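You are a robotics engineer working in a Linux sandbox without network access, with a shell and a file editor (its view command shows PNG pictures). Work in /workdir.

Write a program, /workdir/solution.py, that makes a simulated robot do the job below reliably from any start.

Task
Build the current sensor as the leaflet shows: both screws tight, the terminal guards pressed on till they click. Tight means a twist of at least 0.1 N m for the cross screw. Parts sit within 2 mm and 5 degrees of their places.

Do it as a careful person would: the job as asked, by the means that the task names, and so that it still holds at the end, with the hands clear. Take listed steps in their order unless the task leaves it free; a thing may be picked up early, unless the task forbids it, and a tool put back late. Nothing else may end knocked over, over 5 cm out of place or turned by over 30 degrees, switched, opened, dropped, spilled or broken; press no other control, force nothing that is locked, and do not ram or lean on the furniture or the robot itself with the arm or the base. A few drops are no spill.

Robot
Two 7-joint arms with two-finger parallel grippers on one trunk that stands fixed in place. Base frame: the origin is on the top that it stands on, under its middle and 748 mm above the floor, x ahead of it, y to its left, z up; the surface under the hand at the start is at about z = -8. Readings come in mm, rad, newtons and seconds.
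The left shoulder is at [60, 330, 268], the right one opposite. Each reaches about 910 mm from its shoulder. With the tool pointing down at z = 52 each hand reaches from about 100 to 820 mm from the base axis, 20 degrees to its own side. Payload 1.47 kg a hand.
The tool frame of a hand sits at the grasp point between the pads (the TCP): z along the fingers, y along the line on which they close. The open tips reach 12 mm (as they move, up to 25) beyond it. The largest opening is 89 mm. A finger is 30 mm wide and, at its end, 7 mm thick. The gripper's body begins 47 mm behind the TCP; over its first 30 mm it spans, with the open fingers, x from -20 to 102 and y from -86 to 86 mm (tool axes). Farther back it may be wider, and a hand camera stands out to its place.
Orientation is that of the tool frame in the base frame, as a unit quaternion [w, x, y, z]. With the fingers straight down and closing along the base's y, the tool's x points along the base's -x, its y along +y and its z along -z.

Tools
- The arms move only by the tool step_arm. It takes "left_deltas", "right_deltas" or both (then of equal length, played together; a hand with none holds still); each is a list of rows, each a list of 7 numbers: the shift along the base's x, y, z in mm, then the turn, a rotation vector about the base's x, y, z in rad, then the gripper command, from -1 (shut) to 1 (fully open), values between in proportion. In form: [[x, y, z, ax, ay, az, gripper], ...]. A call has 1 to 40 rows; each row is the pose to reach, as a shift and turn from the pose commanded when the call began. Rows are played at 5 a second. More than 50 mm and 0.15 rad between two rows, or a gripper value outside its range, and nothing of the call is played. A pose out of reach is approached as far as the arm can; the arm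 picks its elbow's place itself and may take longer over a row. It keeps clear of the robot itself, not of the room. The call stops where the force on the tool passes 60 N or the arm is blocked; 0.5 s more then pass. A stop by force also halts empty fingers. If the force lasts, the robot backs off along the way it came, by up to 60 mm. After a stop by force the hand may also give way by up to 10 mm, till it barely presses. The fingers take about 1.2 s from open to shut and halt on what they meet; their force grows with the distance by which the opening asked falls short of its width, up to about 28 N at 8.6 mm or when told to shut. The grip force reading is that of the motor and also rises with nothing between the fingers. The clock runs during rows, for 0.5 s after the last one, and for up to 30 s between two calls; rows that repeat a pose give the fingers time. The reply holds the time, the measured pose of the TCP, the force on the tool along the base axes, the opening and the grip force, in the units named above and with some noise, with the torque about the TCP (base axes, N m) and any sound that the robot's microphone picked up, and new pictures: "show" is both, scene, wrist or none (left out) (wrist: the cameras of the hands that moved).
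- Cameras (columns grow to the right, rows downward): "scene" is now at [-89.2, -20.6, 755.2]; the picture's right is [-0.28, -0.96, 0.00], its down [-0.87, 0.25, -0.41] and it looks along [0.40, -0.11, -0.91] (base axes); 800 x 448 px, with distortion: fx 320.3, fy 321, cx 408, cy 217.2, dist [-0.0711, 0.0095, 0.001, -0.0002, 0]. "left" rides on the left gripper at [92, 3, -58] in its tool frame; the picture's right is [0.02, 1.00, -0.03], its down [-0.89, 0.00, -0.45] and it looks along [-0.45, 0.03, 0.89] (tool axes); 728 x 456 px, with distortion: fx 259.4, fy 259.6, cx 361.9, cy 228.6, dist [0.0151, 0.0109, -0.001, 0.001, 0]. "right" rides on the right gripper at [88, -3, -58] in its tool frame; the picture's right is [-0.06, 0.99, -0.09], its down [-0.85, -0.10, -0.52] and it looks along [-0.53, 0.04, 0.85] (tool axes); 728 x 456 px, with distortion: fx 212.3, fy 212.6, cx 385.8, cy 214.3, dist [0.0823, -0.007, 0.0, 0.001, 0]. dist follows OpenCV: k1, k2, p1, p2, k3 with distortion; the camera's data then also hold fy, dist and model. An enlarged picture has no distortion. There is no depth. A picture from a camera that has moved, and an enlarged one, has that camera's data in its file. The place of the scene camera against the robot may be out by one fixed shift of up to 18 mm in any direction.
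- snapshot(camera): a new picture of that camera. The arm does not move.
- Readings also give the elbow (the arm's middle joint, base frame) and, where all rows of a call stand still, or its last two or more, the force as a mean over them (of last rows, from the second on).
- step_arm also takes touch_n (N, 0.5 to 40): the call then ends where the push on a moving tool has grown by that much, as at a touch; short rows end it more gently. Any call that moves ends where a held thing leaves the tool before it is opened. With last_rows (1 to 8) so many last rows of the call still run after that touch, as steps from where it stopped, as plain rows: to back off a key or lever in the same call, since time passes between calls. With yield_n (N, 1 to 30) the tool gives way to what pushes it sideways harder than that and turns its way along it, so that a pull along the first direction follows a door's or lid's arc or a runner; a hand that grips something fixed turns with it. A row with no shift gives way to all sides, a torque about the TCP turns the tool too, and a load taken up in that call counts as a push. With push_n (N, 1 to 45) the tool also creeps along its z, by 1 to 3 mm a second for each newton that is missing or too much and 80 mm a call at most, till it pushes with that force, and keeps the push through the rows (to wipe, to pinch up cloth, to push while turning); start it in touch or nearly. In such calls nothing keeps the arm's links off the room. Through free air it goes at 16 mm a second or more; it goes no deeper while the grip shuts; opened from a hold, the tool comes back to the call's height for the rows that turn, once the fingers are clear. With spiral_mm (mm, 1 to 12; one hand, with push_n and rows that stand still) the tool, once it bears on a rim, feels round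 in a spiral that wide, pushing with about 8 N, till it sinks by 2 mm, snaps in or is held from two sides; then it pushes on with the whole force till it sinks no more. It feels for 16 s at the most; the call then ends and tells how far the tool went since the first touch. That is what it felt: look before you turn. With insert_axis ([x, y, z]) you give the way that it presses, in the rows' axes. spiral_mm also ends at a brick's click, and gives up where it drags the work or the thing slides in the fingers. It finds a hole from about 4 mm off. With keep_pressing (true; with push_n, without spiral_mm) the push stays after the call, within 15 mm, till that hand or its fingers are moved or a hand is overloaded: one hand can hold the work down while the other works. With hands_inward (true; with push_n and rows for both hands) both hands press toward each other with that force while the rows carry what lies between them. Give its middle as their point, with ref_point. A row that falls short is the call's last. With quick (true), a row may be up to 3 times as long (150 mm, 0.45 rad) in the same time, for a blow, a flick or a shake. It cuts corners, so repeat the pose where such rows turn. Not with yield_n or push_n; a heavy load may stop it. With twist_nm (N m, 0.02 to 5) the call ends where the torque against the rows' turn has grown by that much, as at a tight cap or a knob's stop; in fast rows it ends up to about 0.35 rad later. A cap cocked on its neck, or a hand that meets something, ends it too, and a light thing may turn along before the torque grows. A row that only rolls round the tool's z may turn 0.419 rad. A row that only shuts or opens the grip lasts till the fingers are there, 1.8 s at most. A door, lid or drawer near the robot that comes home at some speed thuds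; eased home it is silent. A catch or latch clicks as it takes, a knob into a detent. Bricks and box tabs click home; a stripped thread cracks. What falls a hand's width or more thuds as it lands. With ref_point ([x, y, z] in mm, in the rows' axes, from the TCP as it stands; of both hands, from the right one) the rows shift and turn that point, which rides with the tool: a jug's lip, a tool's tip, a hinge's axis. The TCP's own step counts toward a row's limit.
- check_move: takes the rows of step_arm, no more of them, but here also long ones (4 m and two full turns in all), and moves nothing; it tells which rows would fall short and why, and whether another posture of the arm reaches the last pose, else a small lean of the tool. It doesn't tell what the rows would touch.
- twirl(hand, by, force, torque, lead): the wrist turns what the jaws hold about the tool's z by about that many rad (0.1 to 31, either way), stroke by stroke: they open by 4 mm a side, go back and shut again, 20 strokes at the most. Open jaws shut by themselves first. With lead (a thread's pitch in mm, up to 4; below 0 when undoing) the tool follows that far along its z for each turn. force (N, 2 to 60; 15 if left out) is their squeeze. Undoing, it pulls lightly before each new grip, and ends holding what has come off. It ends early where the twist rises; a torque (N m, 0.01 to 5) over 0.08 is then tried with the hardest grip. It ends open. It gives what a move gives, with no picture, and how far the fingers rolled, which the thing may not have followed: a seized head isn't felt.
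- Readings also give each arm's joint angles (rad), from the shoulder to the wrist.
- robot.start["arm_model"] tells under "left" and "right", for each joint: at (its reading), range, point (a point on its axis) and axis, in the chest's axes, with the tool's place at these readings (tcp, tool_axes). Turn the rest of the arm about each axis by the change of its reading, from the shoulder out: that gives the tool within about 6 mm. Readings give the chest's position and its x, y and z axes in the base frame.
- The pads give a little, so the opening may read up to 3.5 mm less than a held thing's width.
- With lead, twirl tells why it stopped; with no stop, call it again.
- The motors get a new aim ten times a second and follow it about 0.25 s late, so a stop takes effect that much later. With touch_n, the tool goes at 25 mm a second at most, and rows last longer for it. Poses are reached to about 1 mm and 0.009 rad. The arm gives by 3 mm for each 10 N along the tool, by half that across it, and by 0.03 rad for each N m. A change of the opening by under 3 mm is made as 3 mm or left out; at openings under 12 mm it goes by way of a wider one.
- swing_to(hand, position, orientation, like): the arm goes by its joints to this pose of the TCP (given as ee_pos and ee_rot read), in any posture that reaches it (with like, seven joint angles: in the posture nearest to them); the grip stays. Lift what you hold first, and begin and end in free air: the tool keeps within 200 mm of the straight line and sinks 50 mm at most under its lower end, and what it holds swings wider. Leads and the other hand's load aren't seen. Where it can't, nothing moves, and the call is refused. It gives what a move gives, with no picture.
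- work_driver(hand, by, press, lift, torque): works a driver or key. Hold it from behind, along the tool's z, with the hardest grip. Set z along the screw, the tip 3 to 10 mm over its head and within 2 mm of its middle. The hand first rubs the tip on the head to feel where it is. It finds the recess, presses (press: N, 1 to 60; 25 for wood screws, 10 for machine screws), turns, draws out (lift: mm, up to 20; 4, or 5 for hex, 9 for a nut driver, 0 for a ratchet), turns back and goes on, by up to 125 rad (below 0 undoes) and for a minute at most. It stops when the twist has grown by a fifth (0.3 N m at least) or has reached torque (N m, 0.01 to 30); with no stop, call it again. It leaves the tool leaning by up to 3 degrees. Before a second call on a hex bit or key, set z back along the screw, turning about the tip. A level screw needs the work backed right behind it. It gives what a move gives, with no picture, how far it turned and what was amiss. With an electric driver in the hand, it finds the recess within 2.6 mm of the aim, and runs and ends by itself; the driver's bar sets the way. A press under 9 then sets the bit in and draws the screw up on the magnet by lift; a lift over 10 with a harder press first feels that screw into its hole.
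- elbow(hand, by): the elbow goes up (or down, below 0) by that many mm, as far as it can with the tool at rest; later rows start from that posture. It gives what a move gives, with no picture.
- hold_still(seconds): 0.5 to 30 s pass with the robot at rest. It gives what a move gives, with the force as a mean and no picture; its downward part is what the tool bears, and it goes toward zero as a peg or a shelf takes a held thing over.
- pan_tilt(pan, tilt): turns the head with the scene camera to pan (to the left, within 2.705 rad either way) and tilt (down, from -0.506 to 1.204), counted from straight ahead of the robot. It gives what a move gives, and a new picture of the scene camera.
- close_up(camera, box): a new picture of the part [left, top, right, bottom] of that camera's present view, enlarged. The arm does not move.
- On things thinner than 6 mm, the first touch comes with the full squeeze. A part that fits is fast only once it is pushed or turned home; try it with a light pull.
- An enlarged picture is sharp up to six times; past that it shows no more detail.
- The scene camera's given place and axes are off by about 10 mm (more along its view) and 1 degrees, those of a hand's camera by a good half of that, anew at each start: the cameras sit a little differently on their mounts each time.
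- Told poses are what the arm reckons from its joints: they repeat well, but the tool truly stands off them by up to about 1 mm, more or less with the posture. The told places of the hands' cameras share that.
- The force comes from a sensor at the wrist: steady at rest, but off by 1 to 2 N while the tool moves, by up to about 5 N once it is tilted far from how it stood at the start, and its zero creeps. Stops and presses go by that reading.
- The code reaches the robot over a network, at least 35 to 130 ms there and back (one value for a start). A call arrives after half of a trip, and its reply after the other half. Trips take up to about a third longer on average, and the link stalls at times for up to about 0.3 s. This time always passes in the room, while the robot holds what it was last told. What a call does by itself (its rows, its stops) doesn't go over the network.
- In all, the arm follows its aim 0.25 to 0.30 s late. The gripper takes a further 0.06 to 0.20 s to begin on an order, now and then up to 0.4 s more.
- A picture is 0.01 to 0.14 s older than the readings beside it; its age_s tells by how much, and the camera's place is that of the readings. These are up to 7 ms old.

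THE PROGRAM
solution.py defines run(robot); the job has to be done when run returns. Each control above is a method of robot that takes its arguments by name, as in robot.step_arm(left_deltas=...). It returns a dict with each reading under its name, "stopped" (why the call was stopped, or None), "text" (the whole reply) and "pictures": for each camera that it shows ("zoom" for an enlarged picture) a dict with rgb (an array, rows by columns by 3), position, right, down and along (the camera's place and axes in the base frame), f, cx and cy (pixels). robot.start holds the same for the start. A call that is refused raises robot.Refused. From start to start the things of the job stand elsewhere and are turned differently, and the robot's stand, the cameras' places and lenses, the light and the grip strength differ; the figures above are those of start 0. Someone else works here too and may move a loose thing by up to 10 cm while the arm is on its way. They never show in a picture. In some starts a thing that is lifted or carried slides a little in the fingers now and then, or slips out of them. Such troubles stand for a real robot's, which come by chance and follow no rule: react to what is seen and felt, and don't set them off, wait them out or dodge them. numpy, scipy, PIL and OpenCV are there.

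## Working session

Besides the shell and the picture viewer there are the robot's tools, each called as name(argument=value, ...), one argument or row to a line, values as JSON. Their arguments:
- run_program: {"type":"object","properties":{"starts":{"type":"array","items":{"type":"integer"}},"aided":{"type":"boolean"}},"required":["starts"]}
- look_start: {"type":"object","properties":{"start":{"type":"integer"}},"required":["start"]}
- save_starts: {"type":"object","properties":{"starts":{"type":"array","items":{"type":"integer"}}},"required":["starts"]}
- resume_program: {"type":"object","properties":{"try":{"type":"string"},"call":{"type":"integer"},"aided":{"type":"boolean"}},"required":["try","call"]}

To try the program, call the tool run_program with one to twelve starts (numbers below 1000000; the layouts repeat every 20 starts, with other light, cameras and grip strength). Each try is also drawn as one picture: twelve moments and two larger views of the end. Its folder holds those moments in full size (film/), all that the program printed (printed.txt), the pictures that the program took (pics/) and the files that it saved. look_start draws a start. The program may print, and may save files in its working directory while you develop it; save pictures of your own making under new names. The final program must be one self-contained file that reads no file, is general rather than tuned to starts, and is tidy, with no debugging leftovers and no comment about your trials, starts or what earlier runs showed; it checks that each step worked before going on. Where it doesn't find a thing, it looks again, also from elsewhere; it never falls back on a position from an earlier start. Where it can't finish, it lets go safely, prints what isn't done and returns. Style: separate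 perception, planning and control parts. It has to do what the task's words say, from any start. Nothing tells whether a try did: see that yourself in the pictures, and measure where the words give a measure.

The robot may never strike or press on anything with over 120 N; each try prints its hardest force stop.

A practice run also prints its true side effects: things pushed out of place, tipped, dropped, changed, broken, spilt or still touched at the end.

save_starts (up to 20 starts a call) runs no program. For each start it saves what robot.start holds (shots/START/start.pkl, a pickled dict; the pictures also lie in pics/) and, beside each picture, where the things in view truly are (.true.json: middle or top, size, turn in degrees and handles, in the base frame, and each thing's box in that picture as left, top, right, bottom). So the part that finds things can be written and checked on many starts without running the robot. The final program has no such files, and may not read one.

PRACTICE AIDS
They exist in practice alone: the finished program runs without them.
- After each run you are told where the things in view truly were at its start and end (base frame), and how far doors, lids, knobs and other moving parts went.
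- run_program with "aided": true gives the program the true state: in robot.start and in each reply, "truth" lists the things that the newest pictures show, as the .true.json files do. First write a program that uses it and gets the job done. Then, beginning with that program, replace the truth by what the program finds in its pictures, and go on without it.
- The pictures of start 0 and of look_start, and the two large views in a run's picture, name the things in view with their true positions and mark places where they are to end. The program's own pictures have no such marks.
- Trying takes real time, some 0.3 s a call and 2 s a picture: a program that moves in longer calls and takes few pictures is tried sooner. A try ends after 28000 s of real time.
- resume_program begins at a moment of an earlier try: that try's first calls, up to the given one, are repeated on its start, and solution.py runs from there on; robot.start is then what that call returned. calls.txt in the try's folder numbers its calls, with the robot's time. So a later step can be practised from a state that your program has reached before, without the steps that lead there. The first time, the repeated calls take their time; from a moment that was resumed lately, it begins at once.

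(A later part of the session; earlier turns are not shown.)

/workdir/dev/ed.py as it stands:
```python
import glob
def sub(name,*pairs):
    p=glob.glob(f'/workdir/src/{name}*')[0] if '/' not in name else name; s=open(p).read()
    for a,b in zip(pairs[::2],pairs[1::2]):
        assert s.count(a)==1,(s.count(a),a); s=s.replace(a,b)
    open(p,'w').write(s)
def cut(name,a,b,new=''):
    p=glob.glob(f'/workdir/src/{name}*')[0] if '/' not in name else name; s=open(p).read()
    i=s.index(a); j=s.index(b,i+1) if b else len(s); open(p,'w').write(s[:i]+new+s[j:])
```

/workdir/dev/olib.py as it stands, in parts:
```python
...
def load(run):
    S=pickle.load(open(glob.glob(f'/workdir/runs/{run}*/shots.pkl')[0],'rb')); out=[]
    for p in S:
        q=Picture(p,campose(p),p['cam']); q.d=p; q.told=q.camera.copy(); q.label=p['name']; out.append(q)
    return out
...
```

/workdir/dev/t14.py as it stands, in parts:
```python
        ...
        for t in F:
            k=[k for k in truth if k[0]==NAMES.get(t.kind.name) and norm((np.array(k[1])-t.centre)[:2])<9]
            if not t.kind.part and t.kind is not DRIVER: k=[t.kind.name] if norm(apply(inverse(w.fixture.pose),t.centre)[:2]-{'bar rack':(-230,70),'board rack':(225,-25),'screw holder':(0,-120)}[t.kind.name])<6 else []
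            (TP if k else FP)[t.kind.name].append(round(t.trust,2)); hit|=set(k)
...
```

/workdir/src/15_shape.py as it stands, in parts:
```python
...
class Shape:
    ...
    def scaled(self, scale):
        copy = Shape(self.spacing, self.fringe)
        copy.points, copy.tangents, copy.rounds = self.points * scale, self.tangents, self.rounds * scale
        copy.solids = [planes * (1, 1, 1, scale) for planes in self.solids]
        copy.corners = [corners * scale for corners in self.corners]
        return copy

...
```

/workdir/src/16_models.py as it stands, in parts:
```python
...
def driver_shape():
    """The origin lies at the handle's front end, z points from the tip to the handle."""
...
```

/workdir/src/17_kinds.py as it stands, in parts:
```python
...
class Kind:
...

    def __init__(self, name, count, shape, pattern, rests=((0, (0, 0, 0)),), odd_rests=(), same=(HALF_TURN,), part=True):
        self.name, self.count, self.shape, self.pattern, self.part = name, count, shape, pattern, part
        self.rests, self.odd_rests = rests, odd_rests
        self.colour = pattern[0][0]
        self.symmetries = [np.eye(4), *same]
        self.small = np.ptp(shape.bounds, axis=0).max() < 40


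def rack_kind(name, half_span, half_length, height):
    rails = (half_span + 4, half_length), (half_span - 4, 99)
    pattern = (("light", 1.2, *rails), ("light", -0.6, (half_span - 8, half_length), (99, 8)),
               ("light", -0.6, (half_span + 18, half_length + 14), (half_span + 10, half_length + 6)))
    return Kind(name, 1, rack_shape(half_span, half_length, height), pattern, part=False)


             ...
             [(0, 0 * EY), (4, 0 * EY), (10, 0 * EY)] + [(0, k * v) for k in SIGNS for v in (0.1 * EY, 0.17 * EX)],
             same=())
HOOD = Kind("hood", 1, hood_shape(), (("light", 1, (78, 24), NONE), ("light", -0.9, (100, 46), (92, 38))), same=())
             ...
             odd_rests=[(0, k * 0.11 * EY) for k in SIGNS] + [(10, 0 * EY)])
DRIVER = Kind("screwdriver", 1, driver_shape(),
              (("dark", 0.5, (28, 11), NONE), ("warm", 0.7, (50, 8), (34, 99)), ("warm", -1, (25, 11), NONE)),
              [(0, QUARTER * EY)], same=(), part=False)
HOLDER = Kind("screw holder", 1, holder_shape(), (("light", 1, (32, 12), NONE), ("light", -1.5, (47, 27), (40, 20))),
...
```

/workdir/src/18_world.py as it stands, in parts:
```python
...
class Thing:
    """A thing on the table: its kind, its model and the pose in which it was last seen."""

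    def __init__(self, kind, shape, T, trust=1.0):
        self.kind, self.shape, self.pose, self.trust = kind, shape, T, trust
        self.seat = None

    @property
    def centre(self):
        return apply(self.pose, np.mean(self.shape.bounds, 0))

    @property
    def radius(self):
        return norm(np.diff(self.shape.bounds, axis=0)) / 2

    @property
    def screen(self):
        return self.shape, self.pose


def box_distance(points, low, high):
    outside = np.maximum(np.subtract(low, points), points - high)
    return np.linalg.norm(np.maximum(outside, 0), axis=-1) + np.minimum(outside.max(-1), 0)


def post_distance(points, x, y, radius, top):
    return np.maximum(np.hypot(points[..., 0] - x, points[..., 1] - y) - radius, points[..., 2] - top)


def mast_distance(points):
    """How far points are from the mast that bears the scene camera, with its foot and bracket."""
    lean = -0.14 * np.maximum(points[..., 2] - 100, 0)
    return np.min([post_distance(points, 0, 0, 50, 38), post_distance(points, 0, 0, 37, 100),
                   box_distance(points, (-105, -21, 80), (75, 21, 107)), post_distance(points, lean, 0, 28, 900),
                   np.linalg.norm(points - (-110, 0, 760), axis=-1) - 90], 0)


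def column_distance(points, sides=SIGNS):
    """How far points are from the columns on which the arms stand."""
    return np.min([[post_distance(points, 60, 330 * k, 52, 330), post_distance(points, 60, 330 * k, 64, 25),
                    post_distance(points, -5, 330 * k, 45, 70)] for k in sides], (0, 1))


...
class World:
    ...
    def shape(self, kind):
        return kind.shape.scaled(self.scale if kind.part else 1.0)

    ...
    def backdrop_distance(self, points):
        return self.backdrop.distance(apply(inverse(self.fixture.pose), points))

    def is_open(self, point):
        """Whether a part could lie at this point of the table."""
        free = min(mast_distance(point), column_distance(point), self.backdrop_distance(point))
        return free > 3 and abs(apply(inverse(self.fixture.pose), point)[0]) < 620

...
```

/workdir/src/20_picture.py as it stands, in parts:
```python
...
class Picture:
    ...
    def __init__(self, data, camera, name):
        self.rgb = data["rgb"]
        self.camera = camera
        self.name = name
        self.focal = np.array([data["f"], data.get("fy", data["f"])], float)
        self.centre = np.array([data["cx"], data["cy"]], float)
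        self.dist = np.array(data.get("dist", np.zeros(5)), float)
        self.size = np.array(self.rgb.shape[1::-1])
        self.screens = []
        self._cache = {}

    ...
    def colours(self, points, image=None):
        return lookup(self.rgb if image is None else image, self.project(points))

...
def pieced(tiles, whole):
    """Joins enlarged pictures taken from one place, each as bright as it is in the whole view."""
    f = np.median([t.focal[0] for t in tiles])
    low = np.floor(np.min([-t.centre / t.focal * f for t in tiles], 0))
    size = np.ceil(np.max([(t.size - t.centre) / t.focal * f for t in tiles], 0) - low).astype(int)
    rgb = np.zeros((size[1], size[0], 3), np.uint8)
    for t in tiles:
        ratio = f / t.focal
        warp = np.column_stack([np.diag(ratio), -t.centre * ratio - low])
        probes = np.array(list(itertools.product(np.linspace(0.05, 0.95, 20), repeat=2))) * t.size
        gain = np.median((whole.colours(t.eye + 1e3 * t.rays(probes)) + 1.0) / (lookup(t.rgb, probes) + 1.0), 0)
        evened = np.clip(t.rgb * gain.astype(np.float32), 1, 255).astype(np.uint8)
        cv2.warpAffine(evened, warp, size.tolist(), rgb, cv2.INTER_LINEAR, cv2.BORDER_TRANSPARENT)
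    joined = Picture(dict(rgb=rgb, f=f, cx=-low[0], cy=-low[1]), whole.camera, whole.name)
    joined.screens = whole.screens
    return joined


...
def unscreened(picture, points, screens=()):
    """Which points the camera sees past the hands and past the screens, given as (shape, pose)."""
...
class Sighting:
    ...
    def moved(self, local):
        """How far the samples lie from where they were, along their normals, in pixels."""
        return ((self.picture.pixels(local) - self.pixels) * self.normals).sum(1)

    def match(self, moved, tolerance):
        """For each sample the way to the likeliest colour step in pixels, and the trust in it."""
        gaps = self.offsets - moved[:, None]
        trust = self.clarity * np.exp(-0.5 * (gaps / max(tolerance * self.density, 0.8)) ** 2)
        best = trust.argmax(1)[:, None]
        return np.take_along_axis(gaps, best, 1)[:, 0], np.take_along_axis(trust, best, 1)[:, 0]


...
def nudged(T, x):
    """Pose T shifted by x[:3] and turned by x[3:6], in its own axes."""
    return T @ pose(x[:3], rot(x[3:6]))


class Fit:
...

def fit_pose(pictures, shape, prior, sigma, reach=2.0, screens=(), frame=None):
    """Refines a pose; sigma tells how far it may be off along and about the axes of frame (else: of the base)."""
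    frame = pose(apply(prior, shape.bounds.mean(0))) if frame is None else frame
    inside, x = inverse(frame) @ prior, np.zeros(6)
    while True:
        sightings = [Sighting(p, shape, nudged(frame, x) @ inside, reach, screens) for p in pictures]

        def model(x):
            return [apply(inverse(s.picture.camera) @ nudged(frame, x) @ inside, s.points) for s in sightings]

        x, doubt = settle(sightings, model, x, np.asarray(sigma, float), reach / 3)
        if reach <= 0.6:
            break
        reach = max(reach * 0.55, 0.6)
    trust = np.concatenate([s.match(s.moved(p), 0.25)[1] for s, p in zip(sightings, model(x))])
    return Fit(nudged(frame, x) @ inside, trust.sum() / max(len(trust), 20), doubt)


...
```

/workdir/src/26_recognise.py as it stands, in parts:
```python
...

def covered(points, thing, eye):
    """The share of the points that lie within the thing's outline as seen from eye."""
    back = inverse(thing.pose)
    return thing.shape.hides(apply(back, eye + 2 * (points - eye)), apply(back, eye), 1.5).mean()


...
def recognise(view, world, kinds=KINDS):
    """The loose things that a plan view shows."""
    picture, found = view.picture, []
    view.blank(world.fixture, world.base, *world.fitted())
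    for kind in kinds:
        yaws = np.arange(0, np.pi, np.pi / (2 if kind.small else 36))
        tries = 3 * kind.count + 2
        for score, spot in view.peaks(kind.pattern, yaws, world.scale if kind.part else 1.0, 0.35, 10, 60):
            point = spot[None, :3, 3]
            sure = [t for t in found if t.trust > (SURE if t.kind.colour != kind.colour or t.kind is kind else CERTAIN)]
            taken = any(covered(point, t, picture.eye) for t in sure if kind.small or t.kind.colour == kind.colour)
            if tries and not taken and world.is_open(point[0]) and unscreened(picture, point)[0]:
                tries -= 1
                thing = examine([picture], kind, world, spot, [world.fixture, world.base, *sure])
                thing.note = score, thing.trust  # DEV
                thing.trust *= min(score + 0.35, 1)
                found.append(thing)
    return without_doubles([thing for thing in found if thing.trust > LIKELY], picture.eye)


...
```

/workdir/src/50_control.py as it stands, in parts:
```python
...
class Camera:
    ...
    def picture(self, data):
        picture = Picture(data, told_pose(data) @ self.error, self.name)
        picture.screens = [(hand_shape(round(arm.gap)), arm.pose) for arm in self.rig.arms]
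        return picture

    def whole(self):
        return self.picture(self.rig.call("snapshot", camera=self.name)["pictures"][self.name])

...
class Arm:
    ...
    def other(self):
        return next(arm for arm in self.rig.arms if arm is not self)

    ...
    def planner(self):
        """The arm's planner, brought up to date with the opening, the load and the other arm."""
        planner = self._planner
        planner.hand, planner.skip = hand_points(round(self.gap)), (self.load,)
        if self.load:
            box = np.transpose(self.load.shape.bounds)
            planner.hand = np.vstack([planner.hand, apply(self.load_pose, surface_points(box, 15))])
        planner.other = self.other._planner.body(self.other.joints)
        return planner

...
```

View /workdir/pics/b.png

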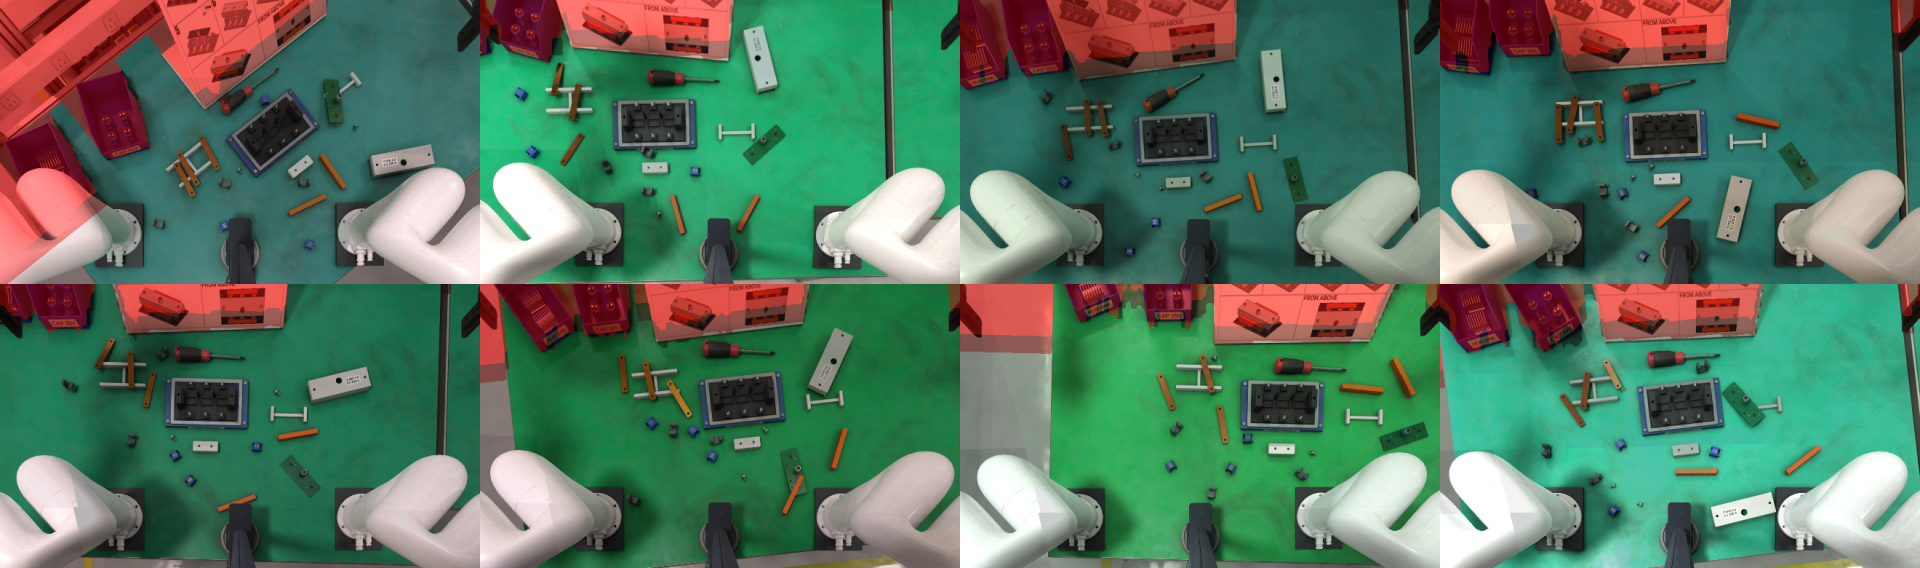

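View /workdir/pics/m.png

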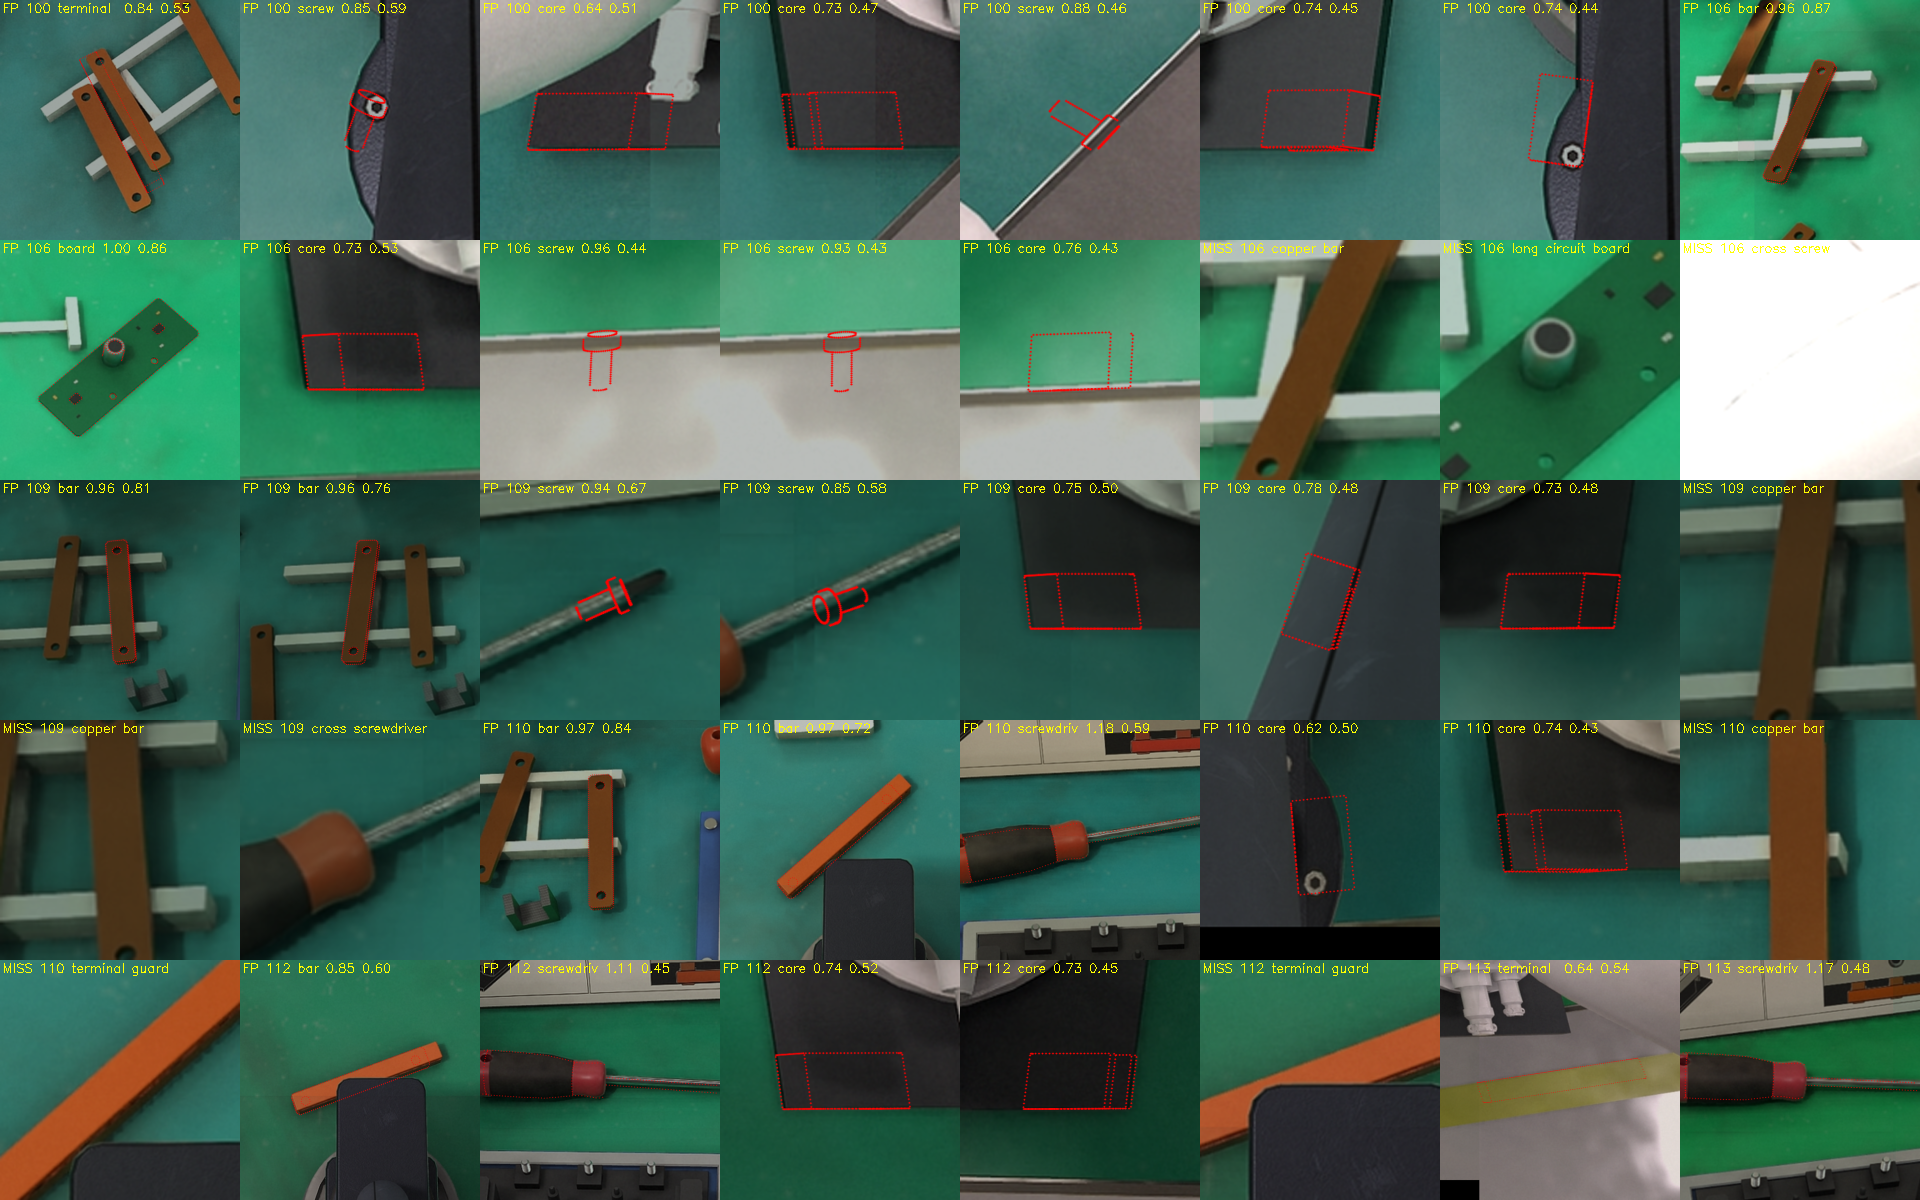

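```bash
cd /workdir && python3 - <<'E'
import json,glob,numpy as np
for s in range(20):
    T={}
    for f in glob.glob(f'shots/{s}/**/*.true.json',recursive=True):
        d=json.load(open(f)); d=d if isinstance(d,list) else d.get('things',d)
        for x in d: T[(x['name'],tuple(x.get('centre',x.get('top',[0]))))]=x
    b=[x for x in T.values() if x['name']=='current sensor base']; dr=[x for x in T.values() if 'driver' in x['name']]
    print(s,b[0]['size'] if b else None,[(x['size'],x.get('tilt')) for x in dr])
E
```

```text
0 [165.0, 100.0, 34.0] []
1 None []
2 [159.0, 96.0, 33.0] [([189.0, 31.0, 29.0], 0)]
3 None [([190.0, 31.0, 29.0], 0)]
4 [169.0, 102.0, 35.0] []
5 None [([202.0, 33.0, 30.0], 0)]
6 [163.0, 98.0, 34.0] [([193.0, 32.0, 29.0], 0)]
7 [167.0, 101.0, 35.0] []
8 None []
9 [159.0, 96.0, 33.0] [([188.0, 31.0, 28.0], 0)]
10 None []
11 [162.0, 98.0, 33.0] [([192.0, 32.0, 29.0], 0)]
12 None []
13 [168.0, 102.0, 35.0] []
14 [162.0, 98.0, 33.0] []
15 None [([204.0, 34.0, 31.0], 0)]
16 [171.0, 103.0, 35.0] []
17 None []
18 [168.0, 102.0, 35.0] [([200.0, 33.0, 30.0], 0)]
19 None []
```

```bash
cd /workdir/dev && cat > e1.py <<'E'
from ed import *
sub('17','same=(HALF_TURN,), part=True','same=(HALF_TURN,), sized=True','self.pattern, self.part = name, count, shape, pattern, part','self.pattern, self.sized = name, count, shape, pattern, sized',
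 'pattern, part=False)','pattern, sized=False)','same=(), part=False)','same=())','              part=False)','              sized=False)','driver_shape(),','driver_shape().scaled(0.99),')
sub('18','kind.shape.scaled(self.scale if kind.part else 1.0)','kind.shape.scaled(self.scale if kind.sized else 1.0)',
 '''                    post_distance(points, -5, 330 * k, 45, 70)] for k in sides], (0, 1))''','''                    post_distance(points, -5, 330 * k, 45, 70),
                    box_distance(points, (-30, 330 * k - 66, -20), (137, 330 * k + 66, 0))] for k in sides], (0, 1))''',
 '''        free = min(mast_distance(point), column_distance(point), self.backdrop_distance(point))
        return free > 3 and abs(''','''        point = np.append(point[:2], self.table)
        free = min(mast_distance(point), column_distance(point), self.backdrop_distance(point), point[0] + 40)
        return free > 3 and abs(''')
sub('26','kind.part','kind.sized','unscreened(picture, point)[0]','in_sight(picture, point[0])','''def covered(''','''def in_sight(picture, point):
    """Whether the camera sees a point past the hands, the arms and the mast."""
    ray = np.linspace(point, picture.eye, 40)[1:-8]
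    gaps = cdist(ray, picture.balls[:, :3]) - picture.balls[:, 3]
    free = min(gaps.min(initial=1), mast_distance(ray[ray[:, 2] < 500]).min(initial=1), column_distance(ray).min())
    return free > 0 and unscreened(picture, point[None])[0] and picture.colours(point).any()


def covered(''')
sub('20','''        self.screens = []
''','''        self.screens, self.balls = [], np.zeros((0, 4))
''','''    joined.screens = whole.screens
''','''    joined.screens, joined.balls = whole.screens, whole.balls
''','''    trust = np.concatenate([s.match(s.moved(p), 0.25)[1] for s, p in zip(sightings, model(x))])
    return Fit(nudged(frame, x) @ inside, trust.sum() / max(len(trust), 20), doubt)
''','''    return Fit(nudged(frame, x) @ inside, support(sightings, model(x)), doubt)
''','''def fit_pose(''','''def support(sightings, points):
    """The share of the edges that the pictures confirm; edges of rare directions count for more."""
    trust = np.concatenate([s.match(s.moved(p), 0.25)[1] for s, p in zip(sightings, points)])
    bins = []
    for k, s in enumerate(sightings):
        directions = (s.normals @ (1, 1j)) ** 2
        bins.append(4 * k + np.round(np.angle(directions * directions.sum().conjugate()) / QUARTER).astype(int) % 4)
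    bins = np.concatenate(bins)
    weights = (np.bincount(bins)[bins] + 8.0) ** -0.5
    return float(trust @ weights / max(weights.sum(), 4))


def fit_pose(''')
sub('50','''for arm in self.rig.arms]
        return picture''','''for arm in self.rig.arms]
        picture.balls = np.vstack([arm.body[:11] for arm in self.rig.arms])
        return picture''','''        planner.other = self.other._planner.body(self.other.joints)
''','''        planner.other = self.other.body
''','''    @property
    def planner(self):''','''    @property
    def body(self):
        return self._planner.body(self.joints)

    @property
    def planner(self):''')
sub('/workdir/dev/t14.py','not t.kind.part and t.kind is not DRIVER','not t.kind.sized','[:2])<9]','[:2])<(9 if t.kind.small else 16)]')
E
python3 e1.py && cd .. && (time python3 dev/t14.py scene; cp pics/m.png pics/m1.png ; time python3 dev/t14.py hand)
```

```text
100 9.2; 106 11.9; 109 10.8; 110 10.8; 112 11.7; 113 12.6; 117 10.6; 118 12.1; 
bar rack TP 8 [0.6  0.64 0.66 0.7  0.73] 0.715 FP [0.37]
board rack TP 8 [0.51 0.55 0.74 0.76 0.83] 0.7949999999999999 FP [0.36 0.36]
screw holder TP 8 [0.56 0.61 0.62 0.63 0.7 ] 0.665 FP [0.45]
screwdriver TP 2 [0.44 0.56] 0.5 FP [0.57 0.48 0.34 0.34]
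hood TP 7 [0.91 0.91 0.92 0.93 0.95] 0.93 FP []
board TP 8 [0.71 0.72 0.75 0.78 0.78] 0.78 FP []
terminal guard TP 15 [0.63 0.66 0.69 0.7  0.73] 0.75 FP [0.5]
bar TP 24 [0.67 0.78 0.79 0.8  0.81] 0.89 FP [0.62]
sensing block TP 24 [0.63 0.71 0.73 0.74 0.76] 0.82 FP []
core TP 24 [0.75 0.78 0.81 0.83 0.84] 0.86 FP [0.54 0.44 0.43 0.37 0.36 0.35]
screw TP 15 [0.55 0.57 0.58 0.6  0.62] 0.65 FP [0.69 0.57 0.54 0.54 0.5  0.49]
{'cross screw': ['106'], 'cross screwdriver': ['109', '117'], 'terminal guard': ['110'], 'sensor hood': ['117']}
100 4.7; 106 5.3; 109 5.4; 110 4.3; 112 3.6; 113 6.0; 117 4.3; 118 4.6; 
bar rack TP 8 [0.52 0.58 0.6  0.62 0.69] 0.655 FP []
board rack TP 8 [0.47 0.48 0.7  0.77 0.78] 0.775 FP [0.47 0.45 0.45 0.45 0.44 0.33]
screw holder TP 15 [0.53 0.56 0.56 0.63 0.69] 0.82 FP [0.74 0.59 0.52 0.51 0.5  0.39]
screwdriver TP 3 [0.36 0.39 0.43] 0.39 FP [0.52 0.36]
hood TP 6 [0.94 0.95 0.96 0.97 0.98] 0.965 FP [0.37]
board TP 8 [0.42 0.71 0.76 0.76 0.77] 0.765 FP []
terminal guard TP 22 [0.58 0.64 0.69 0.7  0.7 ] 0.745 FP [0.64 0.6  0.57]
bar TP 22 [0.64 0.72 0.73 0.8  0.8 ] 0.915 FP [0.72 0.63 0.53 0.49]
sensing block TP 33 [0.66 0.7  0.71 0.72 0.72] 0.79 FP []
core TP 36 [0.56 0.73 0.76 0.79 0.8 ] 0.855 FP [0.49 0.48 0.45 0.45 0.42 0.41]
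screw TP 20 [0.49 0.51 0.52 0.55 0.56] 0.6 FP [0.96 0.83 0.74 0.69 0.66 0.65]
{'copper bar': ['106', '109'], 'long circuit board': ['106', '113', '113'], 'sensor hood': ['106', '118'], 'cross screw': ['113'], 'steel core': ['117'], 'terminal guard': ['118']}
real	1m31.016s
user	1m30.875s
sys	0m0.231s

real	2m56.615s
user	2m55.501s
sys	0m0.702s
```

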